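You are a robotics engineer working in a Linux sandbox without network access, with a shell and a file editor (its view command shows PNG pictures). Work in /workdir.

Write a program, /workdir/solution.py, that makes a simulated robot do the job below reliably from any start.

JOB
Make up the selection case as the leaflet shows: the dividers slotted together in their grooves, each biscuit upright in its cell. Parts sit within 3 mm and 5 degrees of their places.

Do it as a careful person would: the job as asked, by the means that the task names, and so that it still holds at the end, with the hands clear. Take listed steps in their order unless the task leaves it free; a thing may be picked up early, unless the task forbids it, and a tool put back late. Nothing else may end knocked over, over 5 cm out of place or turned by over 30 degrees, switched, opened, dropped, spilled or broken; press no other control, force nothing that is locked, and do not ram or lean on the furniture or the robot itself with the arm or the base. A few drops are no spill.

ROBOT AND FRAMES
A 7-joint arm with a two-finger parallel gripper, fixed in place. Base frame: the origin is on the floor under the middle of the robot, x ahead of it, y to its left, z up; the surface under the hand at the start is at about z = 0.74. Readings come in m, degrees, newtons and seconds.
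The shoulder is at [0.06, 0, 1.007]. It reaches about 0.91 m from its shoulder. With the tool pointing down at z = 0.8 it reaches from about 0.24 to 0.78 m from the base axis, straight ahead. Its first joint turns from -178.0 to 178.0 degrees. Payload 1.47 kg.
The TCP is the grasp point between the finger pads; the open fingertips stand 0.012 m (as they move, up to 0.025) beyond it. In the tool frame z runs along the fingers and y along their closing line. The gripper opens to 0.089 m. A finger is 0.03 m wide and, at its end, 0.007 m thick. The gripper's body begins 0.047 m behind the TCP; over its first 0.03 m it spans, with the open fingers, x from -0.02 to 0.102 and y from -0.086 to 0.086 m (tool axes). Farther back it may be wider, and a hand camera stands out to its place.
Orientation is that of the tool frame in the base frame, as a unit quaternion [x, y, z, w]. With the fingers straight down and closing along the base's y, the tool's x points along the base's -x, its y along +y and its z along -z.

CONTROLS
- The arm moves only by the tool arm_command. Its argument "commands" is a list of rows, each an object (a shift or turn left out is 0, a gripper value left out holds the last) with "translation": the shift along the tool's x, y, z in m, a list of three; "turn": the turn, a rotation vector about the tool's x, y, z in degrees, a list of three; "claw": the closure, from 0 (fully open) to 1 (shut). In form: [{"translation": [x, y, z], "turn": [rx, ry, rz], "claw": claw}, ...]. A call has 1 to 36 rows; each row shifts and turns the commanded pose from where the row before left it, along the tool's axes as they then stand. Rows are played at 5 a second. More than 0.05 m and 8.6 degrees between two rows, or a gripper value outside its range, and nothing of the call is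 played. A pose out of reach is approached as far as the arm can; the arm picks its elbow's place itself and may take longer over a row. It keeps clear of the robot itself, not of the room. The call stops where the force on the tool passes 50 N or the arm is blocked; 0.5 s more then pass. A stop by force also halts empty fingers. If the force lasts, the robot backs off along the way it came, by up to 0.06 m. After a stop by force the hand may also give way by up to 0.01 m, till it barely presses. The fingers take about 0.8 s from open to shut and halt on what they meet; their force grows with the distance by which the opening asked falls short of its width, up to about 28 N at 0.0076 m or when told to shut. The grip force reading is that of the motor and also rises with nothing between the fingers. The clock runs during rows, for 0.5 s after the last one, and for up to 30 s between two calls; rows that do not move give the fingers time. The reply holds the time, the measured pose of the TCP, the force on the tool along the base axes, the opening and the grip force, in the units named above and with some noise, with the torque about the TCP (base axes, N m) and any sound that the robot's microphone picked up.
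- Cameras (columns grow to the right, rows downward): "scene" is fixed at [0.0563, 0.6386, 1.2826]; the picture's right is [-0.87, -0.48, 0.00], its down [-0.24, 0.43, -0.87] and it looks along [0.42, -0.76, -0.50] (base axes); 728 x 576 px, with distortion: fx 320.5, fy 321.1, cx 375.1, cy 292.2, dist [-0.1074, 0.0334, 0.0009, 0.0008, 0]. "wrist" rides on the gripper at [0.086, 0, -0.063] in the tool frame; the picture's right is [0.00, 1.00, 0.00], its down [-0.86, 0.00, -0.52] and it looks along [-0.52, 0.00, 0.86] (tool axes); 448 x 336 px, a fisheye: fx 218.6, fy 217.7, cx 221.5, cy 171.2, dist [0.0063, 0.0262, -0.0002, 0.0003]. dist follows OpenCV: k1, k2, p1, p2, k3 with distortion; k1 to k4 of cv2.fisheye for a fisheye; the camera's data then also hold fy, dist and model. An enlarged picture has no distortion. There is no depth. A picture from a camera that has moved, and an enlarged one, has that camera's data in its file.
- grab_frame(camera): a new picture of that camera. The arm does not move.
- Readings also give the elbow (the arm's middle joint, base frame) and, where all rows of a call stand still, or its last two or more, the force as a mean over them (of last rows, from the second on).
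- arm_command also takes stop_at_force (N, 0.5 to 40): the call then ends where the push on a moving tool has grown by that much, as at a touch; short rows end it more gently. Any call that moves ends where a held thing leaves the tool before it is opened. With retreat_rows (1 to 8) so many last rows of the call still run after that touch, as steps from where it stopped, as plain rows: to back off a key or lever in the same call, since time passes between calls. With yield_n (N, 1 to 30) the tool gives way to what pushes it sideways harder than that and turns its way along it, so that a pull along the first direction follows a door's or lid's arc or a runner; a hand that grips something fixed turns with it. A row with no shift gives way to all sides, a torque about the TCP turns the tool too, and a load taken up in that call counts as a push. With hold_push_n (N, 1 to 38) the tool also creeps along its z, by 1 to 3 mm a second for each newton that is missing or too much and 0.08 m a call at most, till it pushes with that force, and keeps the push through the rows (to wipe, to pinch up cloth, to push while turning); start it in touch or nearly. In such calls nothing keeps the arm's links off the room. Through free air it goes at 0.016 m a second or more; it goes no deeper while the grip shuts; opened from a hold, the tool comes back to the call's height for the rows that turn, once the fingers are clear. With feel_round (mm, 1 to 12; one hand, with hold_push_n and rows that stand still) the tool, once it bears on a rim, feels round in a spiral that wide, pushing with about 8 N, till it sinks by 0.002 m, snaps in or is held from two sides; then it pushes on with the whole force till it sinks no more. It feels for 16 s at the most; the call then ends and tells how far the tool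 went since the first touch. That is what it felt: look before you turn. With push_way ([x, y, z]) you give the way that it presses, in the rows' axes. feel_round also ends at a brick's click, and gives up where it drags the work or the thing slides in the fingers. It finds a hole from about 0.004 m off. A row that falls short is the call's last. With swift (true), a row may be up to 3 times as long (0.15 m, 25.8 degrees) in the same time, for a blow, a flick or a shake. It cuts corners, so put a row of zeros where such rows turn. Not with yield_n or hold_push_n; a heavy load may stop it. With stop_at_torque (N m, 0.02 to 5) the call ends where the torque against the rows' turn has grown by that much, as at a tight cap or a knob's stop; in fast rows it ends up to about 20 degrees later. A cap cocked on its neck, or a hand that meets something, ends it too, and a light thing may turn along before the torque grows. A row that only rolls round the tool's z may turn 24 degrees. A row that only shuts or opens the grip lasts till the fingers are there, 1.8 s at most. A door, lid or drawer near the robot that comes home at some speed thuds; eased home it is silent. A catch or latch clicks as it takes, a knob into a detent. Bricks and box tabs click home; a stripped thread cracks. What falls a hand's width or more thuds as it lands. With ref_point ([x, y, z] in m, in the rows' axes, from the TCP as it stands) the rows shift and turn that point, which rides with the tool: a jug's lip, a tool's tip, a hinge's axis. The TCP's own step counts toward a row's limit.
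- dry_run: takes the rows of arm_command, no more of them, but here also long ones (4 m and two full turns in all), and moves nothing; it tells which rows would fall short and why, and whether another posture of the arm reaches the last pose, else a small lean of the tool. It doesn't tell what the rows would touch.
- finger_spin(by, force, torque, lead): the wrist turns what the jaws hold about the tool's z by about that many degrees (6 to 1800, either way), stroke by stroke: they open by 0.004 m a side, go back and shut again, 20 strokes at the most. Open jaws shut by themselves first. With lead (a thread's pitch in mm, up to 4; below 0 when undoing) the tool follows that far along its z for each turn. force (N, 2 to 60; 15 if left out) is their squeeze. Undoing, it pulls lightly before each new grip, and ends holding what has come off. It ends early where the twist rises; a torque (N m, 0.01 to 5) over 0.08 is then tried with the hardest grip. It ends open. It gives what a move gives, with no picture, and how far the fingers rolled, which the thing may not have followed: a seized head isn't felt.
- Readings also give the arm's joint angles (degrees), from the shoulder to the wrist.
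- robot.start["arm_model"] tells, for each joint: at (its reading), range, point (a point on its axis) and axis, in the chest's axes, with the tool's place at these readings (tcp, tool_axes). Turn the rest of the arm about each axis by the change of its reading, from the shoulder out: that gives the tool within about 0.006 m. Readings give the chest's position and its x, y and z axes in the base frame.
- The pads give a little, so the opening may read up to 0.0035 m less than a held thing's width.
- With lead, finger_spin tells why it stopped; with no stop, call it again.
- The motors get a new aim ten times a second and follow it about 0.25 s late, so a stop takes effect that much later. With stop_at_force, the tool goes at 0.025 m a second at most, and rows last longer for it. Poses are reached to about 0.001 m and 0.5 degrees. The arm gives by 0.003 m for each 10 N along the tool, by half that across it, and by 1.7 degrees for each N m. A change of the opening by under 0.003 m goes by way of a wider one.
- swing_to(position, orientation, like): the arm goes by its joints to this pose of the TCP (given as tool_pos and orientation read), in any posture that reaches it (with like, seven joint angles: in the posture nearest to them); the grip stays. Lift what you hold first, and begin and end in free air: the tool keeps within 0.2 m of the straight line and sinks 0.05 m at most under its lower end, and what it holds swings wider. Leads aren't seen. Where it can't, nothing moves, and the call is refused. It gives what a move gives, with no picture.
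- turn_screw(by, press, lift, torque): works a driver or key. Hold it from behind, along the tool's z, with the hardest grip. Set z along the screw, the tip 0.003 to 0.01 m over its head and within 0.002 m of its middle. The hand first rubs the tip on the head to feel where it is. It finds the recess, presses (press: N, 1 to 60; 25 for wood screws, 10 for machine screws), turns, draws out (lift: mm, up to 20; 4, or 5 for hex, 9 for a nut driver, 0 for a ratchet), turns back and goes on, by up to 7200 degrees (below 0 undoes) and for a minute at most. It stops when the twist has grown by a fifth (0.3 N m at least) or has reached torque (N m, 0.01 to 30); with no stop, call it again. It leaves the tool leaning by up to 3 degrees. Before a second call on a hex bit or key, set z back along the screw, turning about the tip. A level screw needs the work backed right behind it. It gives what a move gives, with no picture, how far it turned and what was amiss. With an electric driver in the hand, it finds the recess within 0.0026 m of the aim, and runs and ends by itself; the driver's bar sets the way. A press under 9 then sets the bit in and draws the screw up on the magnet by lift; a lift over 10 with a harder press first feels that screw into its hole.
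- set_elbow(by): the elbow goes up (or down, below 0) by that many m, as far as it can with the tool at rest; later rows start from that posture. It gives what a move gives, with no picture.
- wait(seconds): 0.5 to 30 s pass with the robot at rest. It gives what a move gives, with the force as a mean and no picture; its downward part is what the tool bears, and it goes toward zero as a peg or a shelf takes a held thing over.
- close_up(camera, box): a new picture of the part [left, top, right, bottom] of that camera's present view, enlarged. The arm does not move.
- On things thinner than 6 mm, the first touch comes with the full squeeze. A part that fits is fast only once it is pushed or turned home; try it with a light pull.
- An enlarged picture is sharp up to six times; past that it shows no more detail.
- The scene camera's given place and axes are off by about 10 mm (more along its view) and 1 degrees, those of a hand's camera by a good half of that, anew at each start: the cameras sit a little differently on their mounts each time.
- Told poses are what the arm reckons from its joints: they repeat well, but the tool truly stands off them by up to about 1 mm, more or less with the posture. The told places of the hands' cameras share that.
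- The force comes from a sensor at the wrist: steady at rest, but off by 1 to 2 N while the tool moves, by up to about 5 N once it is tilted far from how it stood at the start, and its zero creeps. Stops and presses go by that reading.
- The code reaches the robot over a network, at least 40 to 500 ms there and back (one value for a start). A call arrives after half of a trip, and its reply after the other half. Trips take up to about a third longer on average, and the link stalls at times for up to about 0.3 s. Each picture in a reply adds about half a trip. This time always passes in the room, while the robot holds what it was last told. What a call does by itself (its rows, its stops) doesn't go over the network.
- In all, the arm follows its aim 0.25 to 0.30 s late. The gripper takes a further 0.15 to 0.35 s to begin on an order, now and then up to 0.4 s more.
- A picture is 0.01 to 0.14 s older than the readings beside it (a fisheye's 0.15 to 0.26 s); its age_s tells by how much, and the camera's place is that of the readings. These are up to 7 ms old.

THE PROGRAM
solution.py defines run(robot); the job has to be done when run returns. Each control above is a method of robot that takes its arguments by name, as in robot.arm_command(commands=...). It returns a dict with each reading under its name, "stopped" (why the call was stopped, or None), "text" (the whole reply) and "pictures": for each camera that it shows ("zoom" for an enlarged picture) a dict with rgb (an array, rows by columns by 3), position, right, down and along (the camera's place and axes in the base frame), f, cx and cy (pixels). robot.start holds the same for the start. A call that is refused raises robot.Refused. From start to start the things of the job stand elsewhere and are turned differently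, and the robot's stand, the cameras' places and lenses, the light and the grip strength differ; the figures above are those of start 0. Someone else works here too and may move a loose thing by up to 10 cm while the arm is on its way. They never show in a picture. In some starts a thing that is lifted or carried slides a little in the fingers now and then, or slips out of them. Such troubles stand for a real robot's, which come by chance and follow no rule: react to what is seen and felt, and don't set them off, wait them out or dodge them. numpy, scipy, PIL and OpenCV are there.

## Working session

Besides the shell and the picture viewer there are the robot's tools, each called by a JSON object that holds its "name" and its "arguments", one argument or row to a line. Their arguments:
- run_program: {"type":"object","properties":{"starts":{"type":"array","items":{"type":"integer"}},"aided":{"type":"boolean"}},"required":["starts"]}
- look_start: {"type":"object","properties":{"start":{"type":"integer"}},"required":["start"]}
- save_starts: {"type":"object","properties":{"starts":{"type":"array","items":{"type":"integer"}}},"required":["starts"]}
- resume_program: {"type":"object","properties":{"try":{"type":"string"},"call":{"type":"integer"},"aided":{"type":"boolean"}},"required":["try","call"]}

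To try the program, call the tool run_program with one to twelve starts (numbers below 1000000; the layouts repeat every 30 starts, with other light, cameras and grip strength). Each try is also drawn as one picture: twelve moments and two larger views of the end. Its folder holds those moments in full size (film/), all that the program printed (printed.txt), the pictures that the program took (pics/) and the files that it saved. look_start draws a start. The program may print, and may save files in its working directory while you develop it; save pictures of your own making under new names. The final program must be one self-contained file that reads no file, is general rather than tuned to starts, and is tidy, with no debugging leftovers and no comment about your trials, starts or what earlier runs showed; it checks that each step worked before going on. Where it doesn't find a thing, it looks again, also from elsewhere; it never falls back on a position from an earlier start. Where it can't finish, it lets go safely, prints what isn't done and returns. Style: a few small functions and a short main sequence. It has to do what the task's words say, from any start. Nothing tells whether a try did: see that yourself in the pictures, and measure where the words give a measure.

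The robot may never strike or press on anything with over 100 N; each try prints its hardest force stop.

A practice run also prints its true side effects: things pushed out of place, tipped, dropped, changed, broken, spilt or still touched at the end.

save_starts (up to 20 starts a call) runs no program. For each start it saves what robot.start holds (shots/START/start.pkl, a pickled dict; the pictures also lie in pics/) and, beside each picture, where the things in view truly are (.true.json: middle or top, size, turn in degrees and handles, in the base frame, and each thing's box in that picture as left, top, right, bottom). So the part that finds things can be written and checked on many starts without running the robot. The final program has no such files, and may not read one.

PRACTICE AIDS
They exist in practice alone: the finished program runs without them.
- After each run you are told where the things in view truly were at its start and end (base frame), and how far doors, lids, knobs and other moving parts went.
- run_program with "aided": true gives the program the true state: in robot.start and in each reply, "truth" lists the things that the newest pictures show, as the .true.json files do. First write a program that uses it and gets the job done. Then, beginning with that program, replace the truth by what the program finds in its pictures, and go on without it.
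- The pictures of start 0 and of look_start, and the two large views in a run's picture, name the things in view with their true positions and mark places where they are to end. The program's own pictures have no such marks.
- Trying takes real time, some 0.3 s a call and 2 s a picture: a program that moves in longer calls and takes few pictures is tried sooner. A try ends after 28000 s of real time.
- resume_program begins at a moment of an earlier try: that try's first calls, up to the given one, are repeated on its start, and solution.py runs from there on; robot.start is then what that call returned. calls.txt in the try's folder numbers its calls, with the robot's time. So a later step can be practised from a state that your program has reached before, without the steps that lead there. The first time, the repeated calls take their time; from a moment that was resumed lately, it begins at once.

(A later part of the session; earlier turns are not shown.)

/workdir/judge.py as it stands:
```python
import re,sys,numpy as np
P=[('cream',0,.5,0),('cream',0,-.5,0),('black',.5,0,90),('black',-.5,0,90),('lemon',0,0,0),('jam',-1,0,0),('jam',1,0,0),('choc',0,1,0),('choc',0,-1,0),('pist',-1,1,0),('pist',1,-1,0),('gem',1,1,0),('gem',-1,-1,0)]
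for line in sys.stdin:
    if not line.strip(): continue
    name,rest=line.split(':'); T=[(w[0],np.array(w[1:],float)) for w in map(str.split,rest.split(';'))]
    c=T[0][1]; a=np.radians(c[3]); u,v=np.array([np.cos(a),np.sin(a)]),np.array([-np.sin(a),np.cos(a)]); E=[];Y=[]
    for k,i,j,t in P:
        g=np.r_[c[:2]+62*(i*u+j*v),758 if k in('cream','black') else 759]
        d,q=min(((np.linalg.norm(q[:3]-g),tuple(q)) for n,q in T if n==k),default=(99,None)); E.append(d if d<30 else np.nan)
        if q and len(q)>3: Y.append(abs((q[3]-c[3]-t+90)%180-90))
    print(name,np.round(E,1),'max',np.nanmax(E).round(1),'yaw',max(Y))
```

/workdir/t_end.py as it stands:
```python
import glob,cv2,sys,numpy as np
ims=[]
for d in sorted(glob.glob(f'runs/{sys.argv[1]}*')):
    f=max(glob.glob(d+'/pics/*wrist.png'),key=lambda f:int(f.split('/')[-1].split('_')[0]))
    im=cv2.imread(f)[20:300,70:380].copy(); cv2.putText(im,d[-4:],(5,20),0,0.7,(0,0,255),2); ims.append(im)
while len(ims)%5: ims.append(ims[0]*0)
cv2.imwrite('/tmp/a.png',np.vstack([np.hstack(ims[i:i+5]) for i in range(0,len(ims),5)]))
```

View /tmp/a.png

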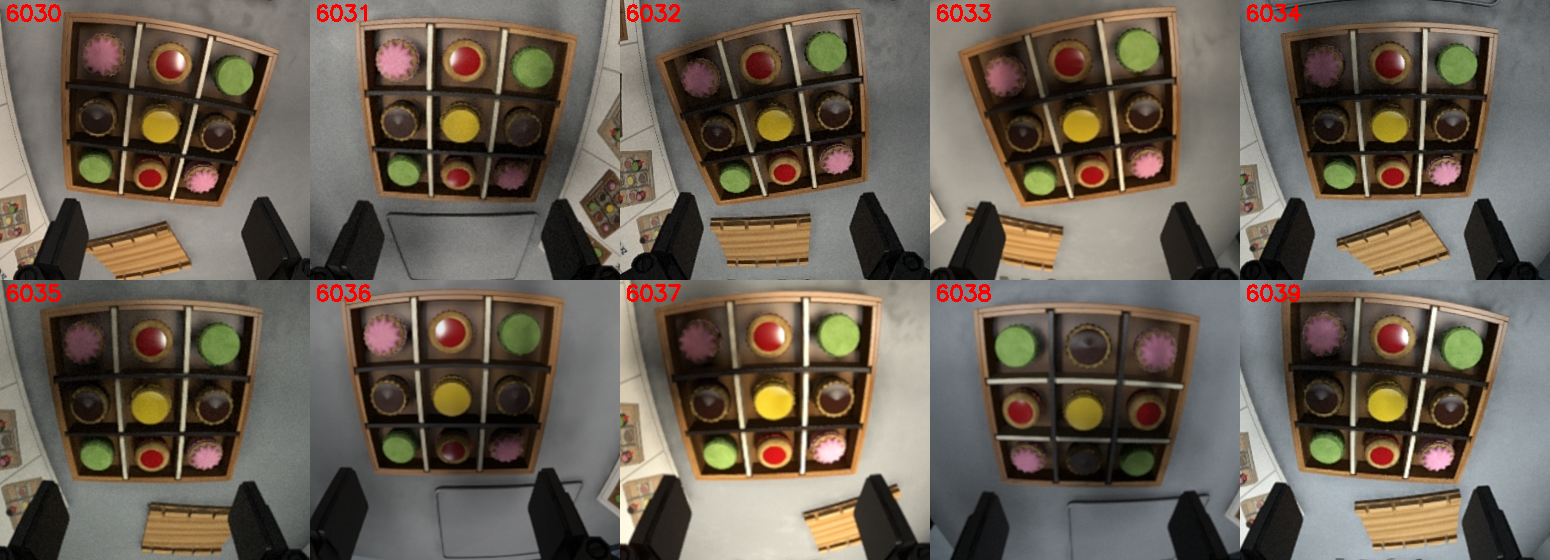

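View /workdir/runs/067_start6035/film.png

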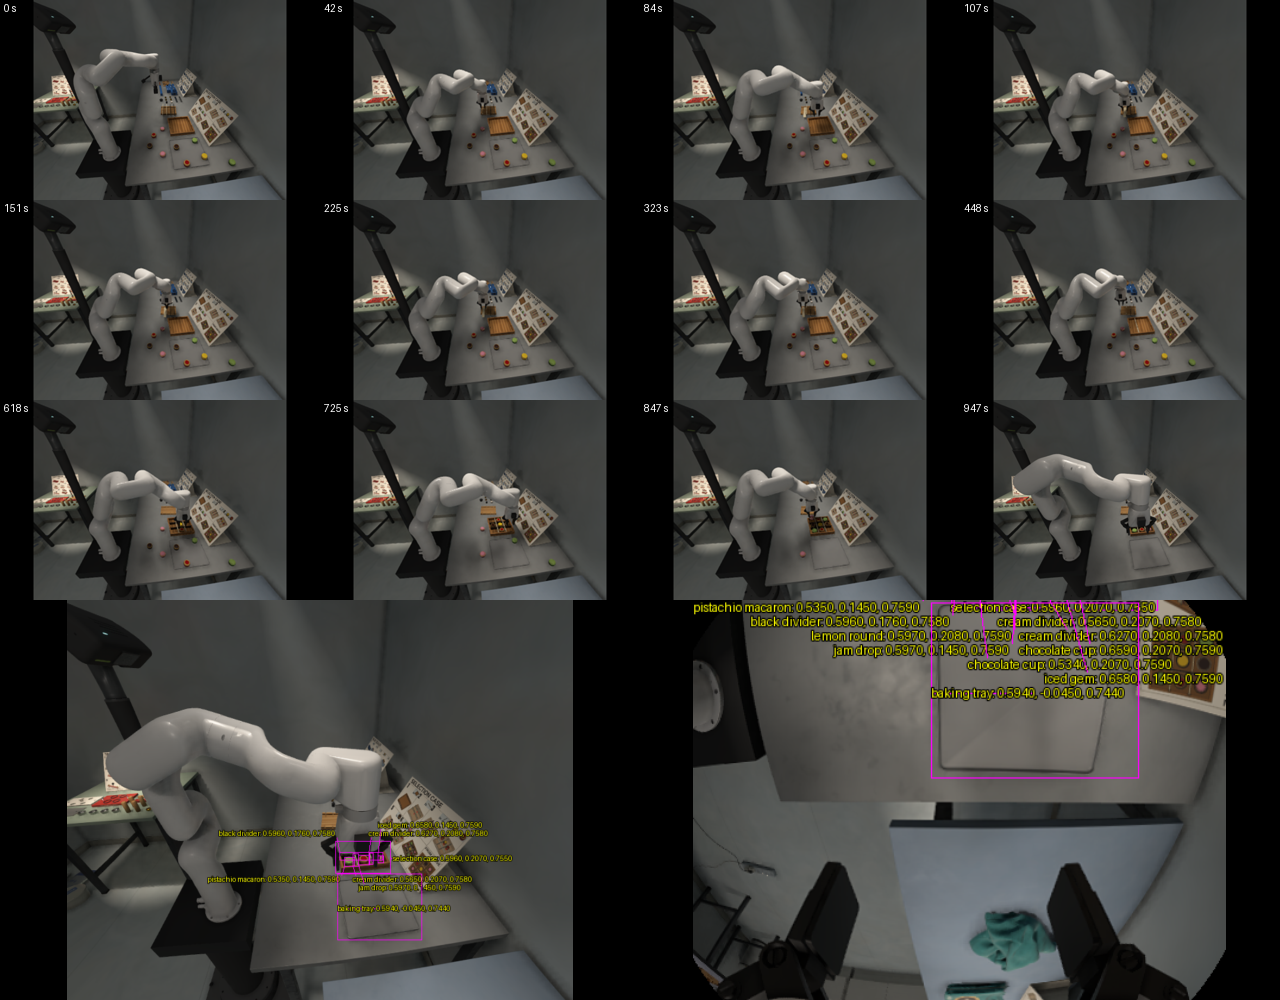

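{"name": "run_program", "arguments": {
  "starts": [6040,6041,6042,6043,6044,6045,6046,6047,6048,6049]
}}

```text
start 6040: the program ran to its end; ended at 686 s after 361 calls; force stops 0; side effects: none; picture: runs/068_start6040/film.png
truly, at the start (base frame, m): selection case middle [0.592, 0.099, 0.755], turned 101.0 degrees; cream divider middle [0.487, 0.351, 0.76], turned -88.0 degrees; cream divider middle [0.527, 0.352, 0.76], turned -88.0 degrees; black divider middle [0.567, 0.354, 0.76], turned -88.0 degrees; black divider middle [0.607, 0.355, 0.76], turned -88.0 degrees; iced gem middle [0.718, -0.212, 0.757], turned -40.0 degrees; chocolate cup middle [0.763, 0.074, 0.754], turned -22.0 degrees; pistachio macaron middle [0.631, -0.108, 0.757], turned 44.0 degrees; jam drop middle [0.615, -0.288, 0.754], turned 171.0 degrees; lemon round middle [0.421, -0.158, 0.754], turned -13.0 degrees; jam drop middle [0.901, -0.215, 0.754], turned -26.0 degrees; pistachio macaron middle [0.446, -0.26, 0.754], turned 57.0 degrees; chocolate cup middle [0.401, -0.008, 0.754], turned 121.0 degrees; iced gem middle [0.547, -0.104, 0.757], turned 50.0 degrees; baking tray middle [0.643, -0.152, 0.744], turned -90.0 degrees; divider rack middle [0.547, 0.353, 0.748], turned -88.0 degrees
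truly, at the end (base frame, m): selection case middle [0.592, 0.099, 0.755], turned 101.0 degrees; cream divider middle [0.561, 0.093, 0.758], turned -79.0 degrees; cream divider middle [0.623, 0.104, 0.758], turned -79.0 degrees; black divider middle [0.597, 0.068, 0.758], turned -169.0 degrees; black divider middle [0.586, 0.129, 0.758], turned 11.0 degrees; iced gem middle [0.664, 0.05, 0.759], turned -28.0 degrees; chocolate cup middle [0.531, 0.087, 0.759], turned -11.0 degrees; pistachio macaron middle [0.542, 0.027, 0.759], turned 55.0 degrees; jam drop middle [0.603, 0.037, 0.759], turned -179.0 degrees; lemon round middle [0.593, 0.099, 0.759], turned 58.0 degrees; jam drop middle [0.581, 0.16, 0.759], turned -15.0 degrees; pistachio macaron middle [0.641, 0.172, 0.759], turned 67.0 degrees; chocolate cup middle [0.652, 0.111, 0.759], turned 133.0 degrees; iced gem middle [0.519, 0.147, 0.759], turned 62.0 degrees; baking tray middle [0.643, -0.152, 0.744], turned -90.0 degrees
The selection case is made up.

start 6041: the program ran to its end; ended at 671 s after 422 calls; force stops 0; side effects: none; picture: runs/068_start6041/film.png
truly, at the start (base frame, m): selection case middle [0.656, 0.055, 0.755], turned -95.0 degrees; cream divider middle [0.602, 0.279, 0.76], turned -84.0 degrees; cream divider middle [0.641, 0.283, 0.76], turned -84.0 degrees; black divider middle [0.681, 0.287, 0.76], turned -84.0 degrees; black divider middle [0.721, 0.291, 0.76], turned -84.0 degrees; iced gem middle [0.727, -0.227, 0.757], turned -39.0 degrees; chocolate cup middle [0.483, 0.205, 0.754], turned -93.0 degrees; pistachio macaron middle [0.568, -0.27, 0.757], turned 7.0 degrees; jam drop middle [0.464, -0.266, 0.754], turned -155.0 degrees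; lemon round middle [0.427, -0.123, 0.754], turned 161.0 degrees; jam drop middle [0.713, -0.111, 0.757], turned 141.0 degrees; pistachio macaron middle [0.443, -0.028, 0.754], turned -85.0 degrees; chocolate cup middle [0.589, -0.2, 0.757], turned -97.0 degrees; iced gem middle [0.922, -0.128, 0.754], turned 53.0 degrees; divider rack middle [0.661, 0.285, 0.748], turned -84.0 degrees; baking tray middle [0.643, -0.202, 0.744], turned -90.0 degrees
truly, at the end (base frame, m): selection case middle [0.656, 0.055, 0.755], turned -95.0 degrees; cream divider middle [0.625, 0.057, 0.758], turned -95.0 degrees; cream divider middle [0.687, 0.052, 0.758], turned -95.0 degrees; black divider middle [0.653, 0.024, 0.758], turned -5.0 degrees; black divider middle [0.659, 0.086, 0.758], turned -5.0 degrees; iced gem middle [0.6, 0.122, 0.759], turned -43.0 degrees; chocolate cup middle [0.718, 0.049, 0.759], turned -99.0 degrees; pistachio macaron middle [0.589, -0.001, 0.759], turned 3.0 degrees; jam drop middle [0.662, 0.116, 0.759], turned -161.0 degrees; lemon round middle [0.657, 0.055, 0.759], turned 157.0 degrees; jam drop middle [0.651, -0.007, 0.759], turned 138.0 degrees; pistachio macaron middle [0.724, 0.11, 0.759], turned -89.0 degrees; chocolate cup middle [0.594, 0.06, 0.759], turned -104.0 degrees; iced gem middle [0.713, -0.013, 0.759], turned 50.0 degrees; baking tray middle [0.643, -0.202, 0.744], turned -90.0 degrees
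lemon biscuit for place (0, 0): the fingers did not get hold of it
The selection case is made up.

start 6042: the program ran to its end; ended at 654 s after 346 calls; force stops 0; side effects: none; picture: runs/068_start6042/film.png
truly, at the start (base frame, m): selection case middle [0.599, 0.097, 0.755], turned -88.0 degrees; cream divider middle [0.424, 0.343, 0.76], turned -82.0 degrees; cream divider middle [0.463, 0.348, 0.76], turned -82.0 degrees; black divider middle [0.503, 0.353, 0.76], turned -82.0 degrees; black divider middle [0.543, 0.359, 0.76], turned -82.0 degrees; iced gem middle [0.805, -0.103, 0.754], turned -165.0 degrees; chocolate cup middle [0.399, -0.135, 0.754], turned 112.0 degrees; pistachio macaron middle [0.662, -0.188, 0.757], turned 149.0 degrees; jam drop middle [0.52, -0.222, 0.757], turned -159.0 degrees; lemon round middle [0.373, 0.013, 0.754], turned -126.0 degrees; jam drop middle [0.59, -0.116, 0.757], turned 84.0 degrees; pistachio macaron middle [0.524, -0.302, 0.754], turned -30.0 degrees; chocolate cup middle [0.385, 0.093, 0.754], turned -22.0 degrees; iced gem middle [0.516, -0.118, 0.757], turned 149.0 degrees; baking tray middle [0.593, -0.152, 0.744], turned -90.0 degrees
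truly, at the end (base frame, m): selection case middle [0.599, 0.097, 0.755], turned -88.0 degrees; cream divider middle [0.568, 0.096, 0.758], turned -88.0 degrees; cream divider middle [0.63, 0.098, 0.758], turned -88.0 degrees; black divider middle [0.598, 0.128, 0.758], turned 2.0 degrees; black divider middle [0.6, 0.066, 0.758], turned 2.0 degrees; iced gem middle [0.663, 0.037, 0.759], turned -94.0 degrees; chocolate cup middle [0.538, 0.096, 0.759], turned 113.0 degrees; pistachio macaron middle [0.539, 0.033, 0.759], turned 150.0 degrees; jam drop middle [0.597, 0.159, 0.759], turned -157.0 degrees; lemon round middle [0.6, 0.098, 0.759], turned -54.0 degrees; jam drop middle [0.601, 0.034, 0.759], turned 85.0 degrees; pistachio macaron middle [0.66, 0.162, 0.759], turned -29.0 degrees; chocolate cup middle [0.661, 0.1, 0.759], turned -19.0 degrees; iced gem middle [0.536, 0.157, 0.759], turned 150.0 degrees; baking tray middle [0.593, -0.152, 0.744], turned -90.0 degrees
The selection case is made up.

start 6043: the program ran to its end; ended at 566 s after 356 calls; force stops 0; side effects: none; picture: runs/068_start6043/film.png
truly, at the start (base frame, m): selection case middle [0.646, 0.143, 0.755], turned -90.0 degrees; cream divider middle [0.563, 0.431, 0.76], turned -103.0 degrees; cream divider middle [0.602, 0.422, 0.76], turned -103.0 degrees; black divider middle [0.641, 0.412, 0.76], turned -103.0 degrees; black divider middle [0.68, 0.403, 0.76], turned -103.0 degrees; iced gem middle [0.879, -0.173, 0.754], turned -43.0 degrees; chocolate cup middle [0.468, 0.0, 0.754], turned -160.0 degrees; pistachio macaron middle [0.664, -0.234, 0.754], turned 3.0 degrees; jam drop middle [0.574, -0.241, 0.754], turned -6.0 degrees; lemon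 round middle [0.738, -0.085, 0.757], turned -63.0 degrees; jam drop middle [0.549, -0.04, 0.757], turned 20.0 degrees; pistachio macaron middle [0.721, -0.164, 0.757], turned -124.0 degrees; chocolate cup middle [0.449, -0.07, 0.754], turned 153.0 degrees; iced gem middle [0.654, -0.029, 0.757], turned 140.0 degrees; baking tray middle [0.643, -0.102, 0.744], turned -90.0 degrees
truly, at the end (base frame, m): selection case middle [0.645, 0.143, 0.755], turned -90.0 degrees; cream divider middle [0.614, 0.143, 0.758], turned -90.0 degrees; cream divider middle [0.676, 0.143, 0.758], turned -90.0 degrees; black divider middle [0.645, 0.112, 0.758], turned -180.0 degrees; black divider middle [0.645, 0.174, 0.758], turned -180.0 degrees; iced gem middle [0.708, 0.08, 0.759], turned -43.0 degrees; chocolate cup middle [0.707, 0.143, 0.759], turned -161.0 degrees; pistachio macaron middle [0.706, 0.205, 0.759], turned 31.0 degrees; jam drop middle [0.645, 0.204, 0.759], turned -8.0 degrees; lemon round middle [0.646, 0.143, 0.759], turned -3.0 degrees; jam drop middle [0.646, 0.08, 0.759], turned 20.0 degrees; pistachio macaron middle [0.583, 0.08, 0.759], turned -123.0 degrees; chocolate cup middle [0.583, 0.143, 0.759], turned 153.0 degrees; iced gem middle [0.583, 0.204, 0.759], turned 141.0 degrees; baking tray middle [0.643, -0.102, 0.744], turned -90.0 degrees
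pistachio biscuit for place (1, -1): stopped in row 6: the held thing left the tool; the commanded pose is now the measured one
The selection case is made up.

start 6044: the program ran to its end; ended at 630 s after 360 calls; force stops 0; side effects: none; picture: runs/068_start6044/film.png
truly, at the start (base frame, m): selection case middle [0.693, 0.096, 0.755], turned -97.0 degrees; cream divider middle [0.627, 0.319, 0.76], turned -88.0 degrees; cream divider middle [0.667, 0.32, 0.76], turned -88.0 degrees; black divider middle [0.707, 0.322, 0.76], turned -88.0 degrees; black divider middle [0.747, 0.323, 0.76], turned -88.0 degrees; iced gem middle [0.899, -0.18, 0.754], turned 89.0 degrees; chocolate cup middle [0.611, -0.14, 0.757], turned 105.0 degrees; pistachio macaron middle [0.865, -0.248, 0.754], turned 30.0 degrees; jam drop middle [0.47, 0.022, 0.754], turned 151.0 degrees; lemon round middle [0.693, -0.162, 0.757], turned -96.0 degrees; jam drop middle [0.458, -0.051, 0.754], turned 10.0 degrees; pistachio macaron middle [0.499, -0.253, 0.754], turned -156.0 degrees; chocolate cup middle [0.509, 0.136, 0.754], turned -12.0 degrees; iced gem middle [0.766, -0.082, 0.757], turned 26.0 degrees
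truly, at the end (base frame, m): selection case middle [0.692, 0.096, 0.755], turned -97.0 degrees; cream divider middle [0.661, 0.1, 0.758], turned -97.0 degrees; cream divider middle [0.723, 0.093, 0.758], turned -97.0 degrees; black divider middle [0.688, 0.065, 0.758], turned -7.0 degrees; black divider middle [0.695, 0.127, 0.758], turned 173.0 degrees; iced gem middle [0.747, 0.027, 0.759], turned 81.0 degrees; chocolate cup middle [0.753, 0.089, 0.759], turned 96.0 degrees; pistachio macaron middle [0.76, 0.151, 0.759], turned 24.0 degrees; jam drop middle [0.7, 0.159, 0.759], turned 143.0 degrees; lemon round middle [0.692, 0.096, 0.759], turned -105.0 degrees; jam drop middle [0.685, 0.036, 0.759], turned 4.0 degrees; pistachio macaron middle [0.623, 0.043, 0.759], turned -163.0 degrees; chocolate cup middle [0.631, 0.105, 0.759], turned -18.0 degrees; iced gem middle [0.637, 0.165, 0.759], turned 20.0 degrees; baking tray middle [0.693, -0.152, 0.744], turned -90.0 degrees
The selection case is made up.

start 6045: the program ran to its end; ended at 511 s after 345 calls; force stops 0; side effects: none; picture: runs/068_start6045/film.png
truly, at the start (base frame, m): selection case middle [0.582, 0.217, 0.755], turned -88.0 degrees; cream divider middle [0.507, 0.479, 0.76], turned -100.0 degrees; cream divider middle [0.546, 0.472, 0.76], turned -100.0 degrees; black divider middle [0.586, 0.465, 0.76], turned -100.0 degrees; black divider middle [0.625, 0.459, 0.76], turned -100.0 degrees; iced gem middle [0.672, 0.037, 0.757], turned 166.0 degrees; chocolate cup middle [0.575, -0.199, 0.754], turned -26.0 degrees; pistachio macaron middle [0.604, -0.047, 0.757], turned -154.0 degrees; jam drop middle [0.367, 0.069, 0.754], turned -100.0 degrees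; lemon round middle [0.668, -0.139, 0.757], turned 15.0 degrees; jam drop middle [0.439, -0.029, 0.754], turned -148.0 degrees; pistachio macaron middle [0.671, -0.053, 0.757], turned -173.0 degrees; chocolate cup middle [0.785, -0.083, 0.754], turned 176.0 degrees; iced gem middle [0.416, 0.166, 0.754], turned -52.0 degrees; baking tray middle [0.593, -0.052, 0.744], turned -90.0 degrees
truly, at the end (base frame, m): selection case middle [0.582, 0.217, 0.755], turned -88.0 degrees; cream divider middle [0.552, 0.216, 0.758], turned -88.0 degrees; cream divider middle [0.614, 0.218, 0.758], turned -88.0 degrees; black divider middle [0.584, 0.186, 0.758], turned -178.0 degrees; black divider middle [0.581, 0.248, 0.758], turned -178.0 degrees; iced gem middle [0.647, 0.158, 0.759], turned 169.0 degrees; chocolate cup middle [0.645, 0.219, 0.759], turned -25.0 degrees; pistachio macaron middle [0.525, 0.153, 0.759], turned -152.0 degrees; jam drop middle [0.586, 0.155, 0.759], turned -99.0 degrees; lemon round middle [0.583, 0.218, 0.759], turned 98.0 degrees; jam drop middle [0.581, 0.277, 0.759], turned -145.0 degrees; pistachio macaron middle [0.642, 0.28, 0.759], turned -170.0 degrees; chocolate cup middle [0.521, 0.215, 0.759], turned -111.0 degrees; iced gem middle [0.517, 0.276, 0.759], turned -51.0 degrees; baking tray middle [0.593, -0.052, 0.744], turned -90.0 degrees
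The selection case is made up.

start 6046: the program ran to its end; ended at 482 s after 332 calls; force stops 0; side effects: none; picture: runs/068_start6046/film.png
truly, at the start (base frame, m): selection case middle [0.514, 0.248, 0.755], turned -96.0 degrees; cream divider middle [0.451, 0.538, 0.76], turned -109.0 degrees; cream divider middle [0.488, 0.525, 0.76], turned -109.0 degrees; black divider middle [0.526, 0.512, 0.76], turned -109.0 degrees; black divider middle [0.564, 0.499, 0.76], turned -109.0 degrees; iced gem middle [0.4, -0.061, 0.754], turned 72.0 degrees; chocolate cup middle [0.579, 0.083, 0.757], turned -109.0 degrees; pistachio macaron middle [0.676, 0.052, 0.757], turned -141.0 degrees; jam drop middle [0.367, 0.06, 0.754], turned -114.0 degrees; lemon round middle [0.577, -0.139, 0.754], turned 32.0 degrees; jam drop middle [0.663, 0.144, 0.754], turned 83.0 degrees; pistachio macaron middle [0.566, -0.014, 0.757], turned -49.0 degrees; chocolate cup middle [0.437, 0.08, 0.754], turned 133.0 degrees; iced gem middle [0.676, 0.304, 0.754], turned 158.0 degrees; baking tray middle [0.593, -0.002, 0.744], turned -90.0 degrees
truly, at the end (base frame, m): selection case middle [0.513, 0.248, 0.755], turned -95.0 degrees; cream divider middle [0.482, 0.251, 0.758], turned -95.0 degrees; cream divider middle [0.545, 0.245, 0.758], turned -95.0 degrees; black divider middle [0.516, 0.279, 0.758], turned 175.0 degrees; black divider middle [0.511, 0.218, 0.758], turned 175.0 degrees; iced gem middle [0.569, 0.18, 0.759], turned 67.0 degrees; chocolate cup middle [0.451, 0.253, 0.759], turned -115.0 degrees; pistachio macaron middle [0.446, 0.192, 0.759], turned -148.0 degrees; jam drop middle [0.518, 0.309, 0.759], turned -120.0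 degrees; lemon round middle [0.514, 0.248, 0.759], turned 28.0 degrees; jam drop middle [0.507, 0.186, 0.759], turned 76.0 degrees; pistachio macaron middle [0.581, 0.305, 0.759], turned -55.0 degrees; chocolate cup middle [0.575, 0.243, 0.759], turned 128.0 degrees; iced gem middle [0.458, 0.315, 0.759], turned 152.0 degrees; baking tray middle [0.593, -0.002, 0.744], turned -90.0 degrees
The selection case is made up.

start 6047: the program ran to its end; ended at 514 s after 344 calls; force stops 0; side effects: none; picture: runs/068_start6047/film.png
truly, at the start (base frame, m): selection case middle [0.65, 0.115, 0.755], turned 5.0 degrees; cream divider middle [0.562, 0.327, 0.76], turned -68.0 degrees; cream divider middle [0.599, 0.342, 0.76], turned -68.0 degrees; black divider middle [0.636, 0.357, 0.76], turned -68.0 degrees; black divider middle [0.673, 0.373, 0.76], turned -68.0 degrees; iced gem middle [0.425, -0.232, 0.754], turned -102.0 degrees; chocolate cup middle [0.813, -0.148, 0.754], turned -141.0 degrees; pistachio macaron middle [0.469, 0.042, 0.754], turned 67.0 degrees; jam drop middle [0.499, -0.24, 0.757], turned 168.0 degrees; lemon round middle [0.638, -0.29, 0.754], turned -175.0 degrees; jam drop middle [0.656, -0.064, 0.757], turned 65.0 degrees; pistachio macaron middle [0.608, -0.221, 0.757], turned 0.0 degrees; chocolate cup middle [0.521, -0.101, 0.757], turned -130.0 degrees; iced gem middle [0.738, -0.194, 0.754], turned 107.0 degrees; divider rack middle [0.617, 0.35, 0.748], turned -68.0 degrees; baking tray middle [0.593, -0.152, 0.744], turned -90.0 degrees
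truly, at the end (base frame, m): selection case middle [0.65, 0.115, 0.755], turned 5.0 degrees; cream divider middle [0.647, 0.146, 0.758], turned 5.0 degrees; cream divider middle [0.652, 0.084, 0.758], turned 5.0 degrees; black divider middle [0.618, 0.113, 0.758], turned -85.0 degrees; black divider middle [0.68, 0.118, 0.758], turned -86.0 degrees; iced gem middle [0.592, 0.048, 0.759], turned -97.0 degrees; chocolate cup middle [0.645, 0.177, 0.759], turned -57.0 degrees; pistachio macaron middle [0.582, 0.171, 0.759], turned 72.0 degrees; jam drop middle [0.71, 0.12, 0.759], turned 173.0 degrees; lemon round middle [0.651, 0.115, 0.759], turned -169.0 degrees; jam drop middle [0.588, 0.11, 0.759], turned 69.0 degrees; pistachio macaron middle [0.716, 0.058, 0.759], turned 15.0 degrees; chocolate cup middle [0.656, 0.053, 0.759], turned -124.0 degrees; iced gem middle [0.706, 0.182, 0.759], turned 108.0 degrees; baking tray middle [0.593, -0.152, 0.744], turned -90.0 degrees
The selection case is made up.

start 6048: the program ran to its end; ended at 606 s after 375 calls; force stops 0; side effects: none; picture: runs/068_start6048/film.png
truly, at the start (base frame, m): selection case middle [0.732, 0.205, 0.755], turned -2.0 degrees; cream divider middle [0.504, 0.419, 0.76], turned -61.0 degrees; cream divider middle [0.539, 0.438, 0.76], turned -61.0 degrees; black divider middle [0.574, 0.458, 0.76], turned -61.0 degrees; black divider middle [0.609, 0.477, 0.76], turned -61.0 degrees; iced gem middle [0.67, -0.129, 0.757], turned 1.0 degrees; chocolate cup middle [0.687, 0.013, 0.757], turned -65.0 degrees; pistachio macaron middle [0.463, -0.1, 0.754], turned 55.0 degrees; jam drop middle [0.487, -0.185, 0.754], turned -81.0 degrees; lemon round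 middle [0.732, -0.055, 0.757], turned 64.0 degrees; jam drop middle [0.667, -0.187, 0.754], turned 81.0 degrees; pistachio macaron middle [0.451, 0.059, 0.754], turned 164.0 degrees; chocolate cup middle [0.466, 0.187, 0.754], turned -15.0 degrees; iced gem middle [0.766, 0.018, 0.757], turned 26.0 degrees; baking tray middle [0.693, -0.052, 0.744], turned -90.0 degrees; divider rack middle [0.556, 0.448, 0.748], turned -61.0 degrees
truly, at the end (base frame, m): selection case middle [0.731, 0.205, 0.755], turned -2.0 degrees; cream divider middle [0.732, 0.236, 0.758], turned -2.0 degrees; cream divider middle [0.729, 0.173, 0.758], turned -2.0 degrees; black divider middle [0.7, 0.206, 0.758], turned -92.0 degrees; black divider middle [0.761, 0.203, 0.758], turned -92.0 degrees; iced gem middle [0.666, 0.145, 0.759], turned -1.0 degrees; chocolate cup middle [0.734, 0.266, 0.759], turned 23.0 degrees; pistachio macaron middle [0.79, 0.14, 0.759], turned 143.0 degrees; jam drop middle [0.792, 0.201, 0.759], turned -175.0 degrees; lemon round middle [0.731, 0.205, 0.759], turned 61.0 degrees; jam drop middle [0.669, 0.206, 0.759], turned 77.0 degrees; pistachio macaron middle [0.671, 0.268, 0.759], turned 164.0 degrees; chocolate cup middle [0.728, 0.143, 0.759], turned -15.0 degrees; iced gem middle [0.795, 0.264, 0.759], turned 104.0 degrees; baking tray middle [0.693, -0.052, 0.744], turned -90.0 degrees
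The selection case is made up.

start 6049: the program ran to its end; ended at 619 s after 402 calls; force stops 0; side effects: none; picture: runs/068_start6049/film.png
truly, at the start (base frame, m): selection case middle [0.655, 0.183, 0.755], turned -91.0 degrees; cream divider middle [0.477, 0.394, 0.76], turned -75.0 degrees; cream divider middle [0.516, 0.405, 0.76], turned -75.0 degrees; black divider middle [0.555, 0.415, 0.76], turned -75.0 degrees; black divider middle [0.593, 0.426, 0.76], turned -75.0 degrees; iced gem middle [0.716, -0.052, 0.757], turned 90.0 degrees; chocolate cup middle [0.394, 0.038, 0.754], turned -122.0 degrees; pistachio macaron middle [0.645, -0.075, 0.757], turned 178.0 degrees; jam drop middle [0.445, -0.137, 0.754], turned 105.0 degrees; lemon round middle [0.916, -0.049, 0.754], turned 177.0 degrees; jam drop middle [0.503, 0.184, 0.754], turned -17.0 degrees; pistachio macaron middle [0.823, -0.132, 0.754], turned -28.0 degrees; chocolate cup middle [0.707, 0.035, 0.757], turned -124.0 degrees; iced gem middle [0.599, 0.013, 0.757], turned -10.0 degrees; divider rack middle [0.535, 0.41, 0.748], turned -75.0 degrees
truly, at the end (base frame, m): selection case middle [0.654, 0.183, 0.755], turned -91.0 degrees; cream divider middle [0.622, 0.183, 0.758], turned -91.0 degrees; cream divider middle [0.685, 0.182, 0.758], turned -91.0 degrees; black divider middle [0.654, 0.214, 0.758], turned -1.0 degrees; black divider middle [0.653, 0.152, 0.758], turned -1.0 degrees; iced gem middle [0.714, 0.119, 0.759], turned 89.0 degrees; chocolate cup middle [0.717, 0.182, 0.759], turned -124.0 degrees; pistachio macaron middle [0.591, 0.123, 0.759], turned 176.0 degrees; jam drop middle [0.653, 0.12, 0.759], turned 104.0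 degrees; lemon round middle [0.654, 0.183, 0.759], turned 156.0 degrees; jam drop middle [0.655, 0.244, 0.759], turned -17.0 degrees; pistachio macaron middle [0.718, 0.245, 0.759], turned 1.0 degrees; chocolate cup middle [0.592, 0.184, 0.759], turned -125.0 degrees; iced gem middle [0.592, 0.248, 0.759], turned -12.0 degrees; baking tray middle [0.643, -0.052, 0.744], turned -90.0 degrees
chocolate biscuit for place (0, 1): the fingers did not get hold of it
The selection case is made up.
```

```bash
cd /workdir && python3 judge.py <<'EOF'
6040:case 592 99 755 101;cream 561 93 758 -79;cream 623 104 758 -79;black 597 68 758 -169;black 586 129 758 11;gem 664 50 759;choc 531 87 759;pist 542 27 759;jam 603 37 759;lemon 593 99 759;jam 581 160 759;pist 641 172 759;choc 652 111 759;gem 519 147 759
6041:case 656 55 755 -95;cream 625 57 758 -95;cream 687 52 758 -95;black 653 24 758 -5;black 659 86 758 -5;gem 600 122 759;choc 718 49 759;pist 589 -1 759;jam 662 116 759;lemon 657 55 759;jam 651 -7 759;pist 724 110 759;choc 594 60 759;gem 713 -13 759
6042:case 599 97 755 -88;cream 568 96 758 -88;cream 630 98 758 -88;black 598 128 758 2;black 600 66 758 2;gem 663 37 759;choc 538 96 759;pist 539 33 759;jam 597 159 759;lemon 600 98 759;jam 601 34 759;pist 660 162 759;choc 661 100 759;gem 536 157 759
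6043:case 645 143 755 -90;cream 614 143 758 -90;cream 676 143 758 -90;black 645 112 758 -180;black 645 174 758 -180;gem 708 80 759;choc 707 143 759;pist 706 205 759;jam 645 204 759;lemon 646 143 759;jam 646 80 759;pist 583 80 759;choc 583 143 759;gem 583 204 759
6044:case 692 96 755 -97;cream 661 100 758 -97;cream 723 93 758 -97;black 688 65 758 -7;black 695 127 758 173;gem 747 27 759;choc 753 89 759;pist 760 151 759;jam 700 159 759;lemon 692 96 759;jam 685 36 759;pist 623 43 759;choc 631 105 759;gem 637 165 759
6045:case 582 217 755 -88;cream 552 216 758 -88;cream 614 218 758 -88;black 584 186 758 -178;black 581 248 758 -178;gem 647 158 759;choc 645 219 759;pist 525 153 759;jam 586 155 759;lemon 583 218 759;jam 581 277 759;pist 642 280 759;choc 521 215 759;gem 517 276 759
6046:case 513 248 755 -95;cream 482 251 758 -95;cream 545 245 758 -95;black 516 279 758 175;black 511 218 758 175;gem 569 180 759;choc 451 253 759;pist 446 192 759;jam 518 309 759;lemon 514 248 759;jam 507 186 759;pist 581 305 759;choc 575 243 759;gem 458 315 759
6047:case 650 115 755 5;cream 647 146 758 5;cream 652 84 758 5;black 618 113 758 -85;black 680 118 758 -86;gem 592 48 759;choc 645 177 759;pist 582 171 759;jam 710 120 759;lemon 651 115 759;jam 588 110 759;pist 716 58 759;choc 656 53 759;gem 706 182 759
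6048:case 731 205 755 -2;cream 732 236 758 -2;cream 729 173 758 -2;black 700 206 758 -92;black 761 203 758 -92;gem 666 145 759;choc 734 266 759;pist 790 140 759;jam 792 201 759;lemon 731 205 759;jam 669 206 759;pist 671 268 759;choc 728 143 759;gem 795 264 759
6049:case 654 183 755 -91;cream 622 183 758 -91;cream 685 182 758 -91;black 654 214 758 -1;black 653 152 758 -1;gem 714 119 759;choc 717 182 759;pist 591 123 759;jam 653 120 759;lemon 654 183 759;jam 655 244 759;pist 718 245 759;choc 592 184 759;gem 592 248 759
EOF
python3 t_end.py 068; md5sum solution.py final_v4.py; cat runs/06[678]*/printed.txt | grep -E "left the tool|slipped" | awk '{print $2}' | sort | uniq -c; cat runs/06[678]*/printed.txt | grep -c "did not get hold"; cat runs/06[678]*/printed.txt | grep -vE "left the tool|did not get hold|is made up"
```

```text
6040 [0.6 1.1 0.4 1.1 1.  1.4 0.8 0.2 0.9 1.2 0.3 1.1 0.7] max 1.4 yaw 0.0
6041 [0.3 0.7 0.3 0.3 1.  1.  0.5 0.6 0.5 1.6 0.4 1.  0.4] max 1.6 yaw 0.0
6042 [0.1 0.1 0.1 0.1 1.4 0.2 1.1 0.8 1.5 1.5 0.2 0.2 1.1] max 1.5 yaw 0.0
6043 [0.  0.  0.  0.  1.  1.  1.4 0.  0.  1.  1.  1.4 1. ] max 1.4 yaw 0.0
6044 [0.8 0.3 0.3 0.8 0.  1.5 1.6 0.8 1.5 1.5 1.  1.  1. ] max 1.6 yaw 0.0
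6045 [1.  1.  0.9 0.1 1.4 2.3 1.8 1.1 1.  1.1 2.8 1.2 1.2] max 2.8 yaw 0.0
6046 [1.2 0.3 1.1 0.3 1.  0.9 0.6 0.5 0.5 1.  0.4 0.9 1.4] max 1.4 yaw 0.0
6047 [0.3 0.7 0.9 1.3 1.  0.5 1.8 0.5 0.6 0.9 1.3 0.4 1.6] max 1.8 yaw 1.0
6048 [0.1 1.4 1.3 0.1 0.  1.2 2.1 1.3 0.8 1.1 1.2 0.8 0.9] max 2.1 yaw 0.0
6049 [0.5 1.1 0.5 0.5 0.  1.  1.  1.  0.1 1.4 0.9 1.3 2.2] max 2.2 yaw 0.0
5ba539ccfcc04f24d02404d6c9b70bd1  solution.py
5ba539ccfcc04f24d02404d6c9b70bd1  final_v4.py
      9 biscuit
      4 divider
14
```

View /tmp/a.png

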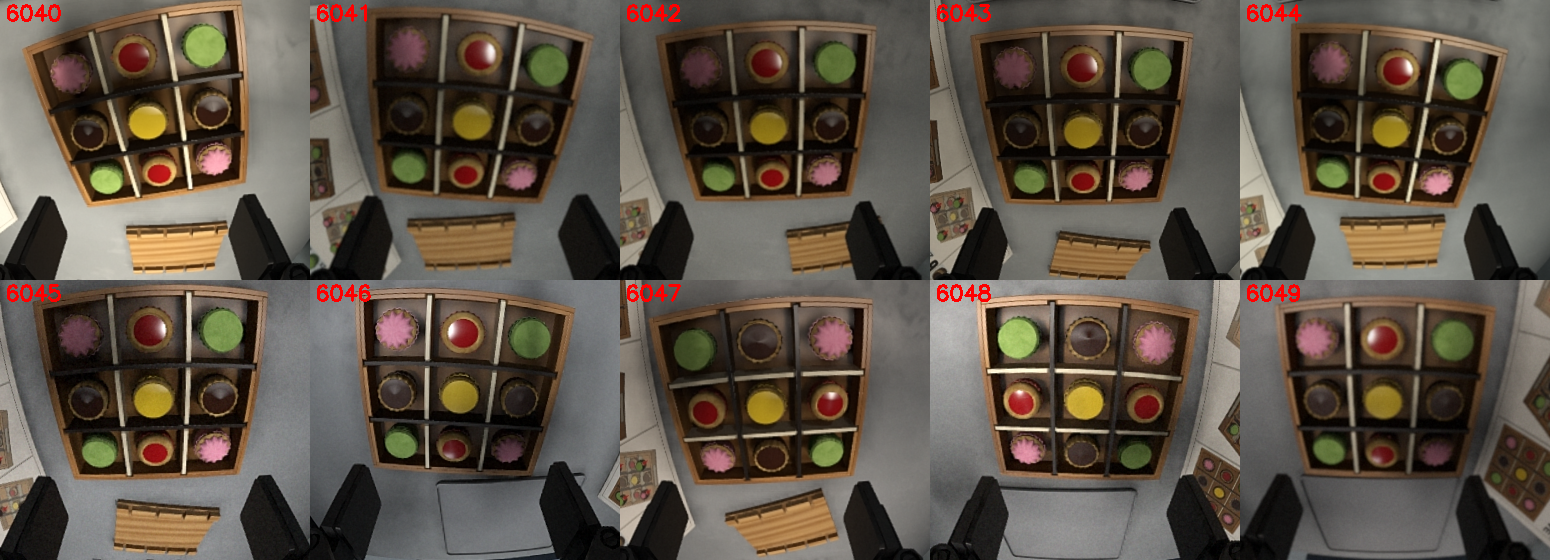

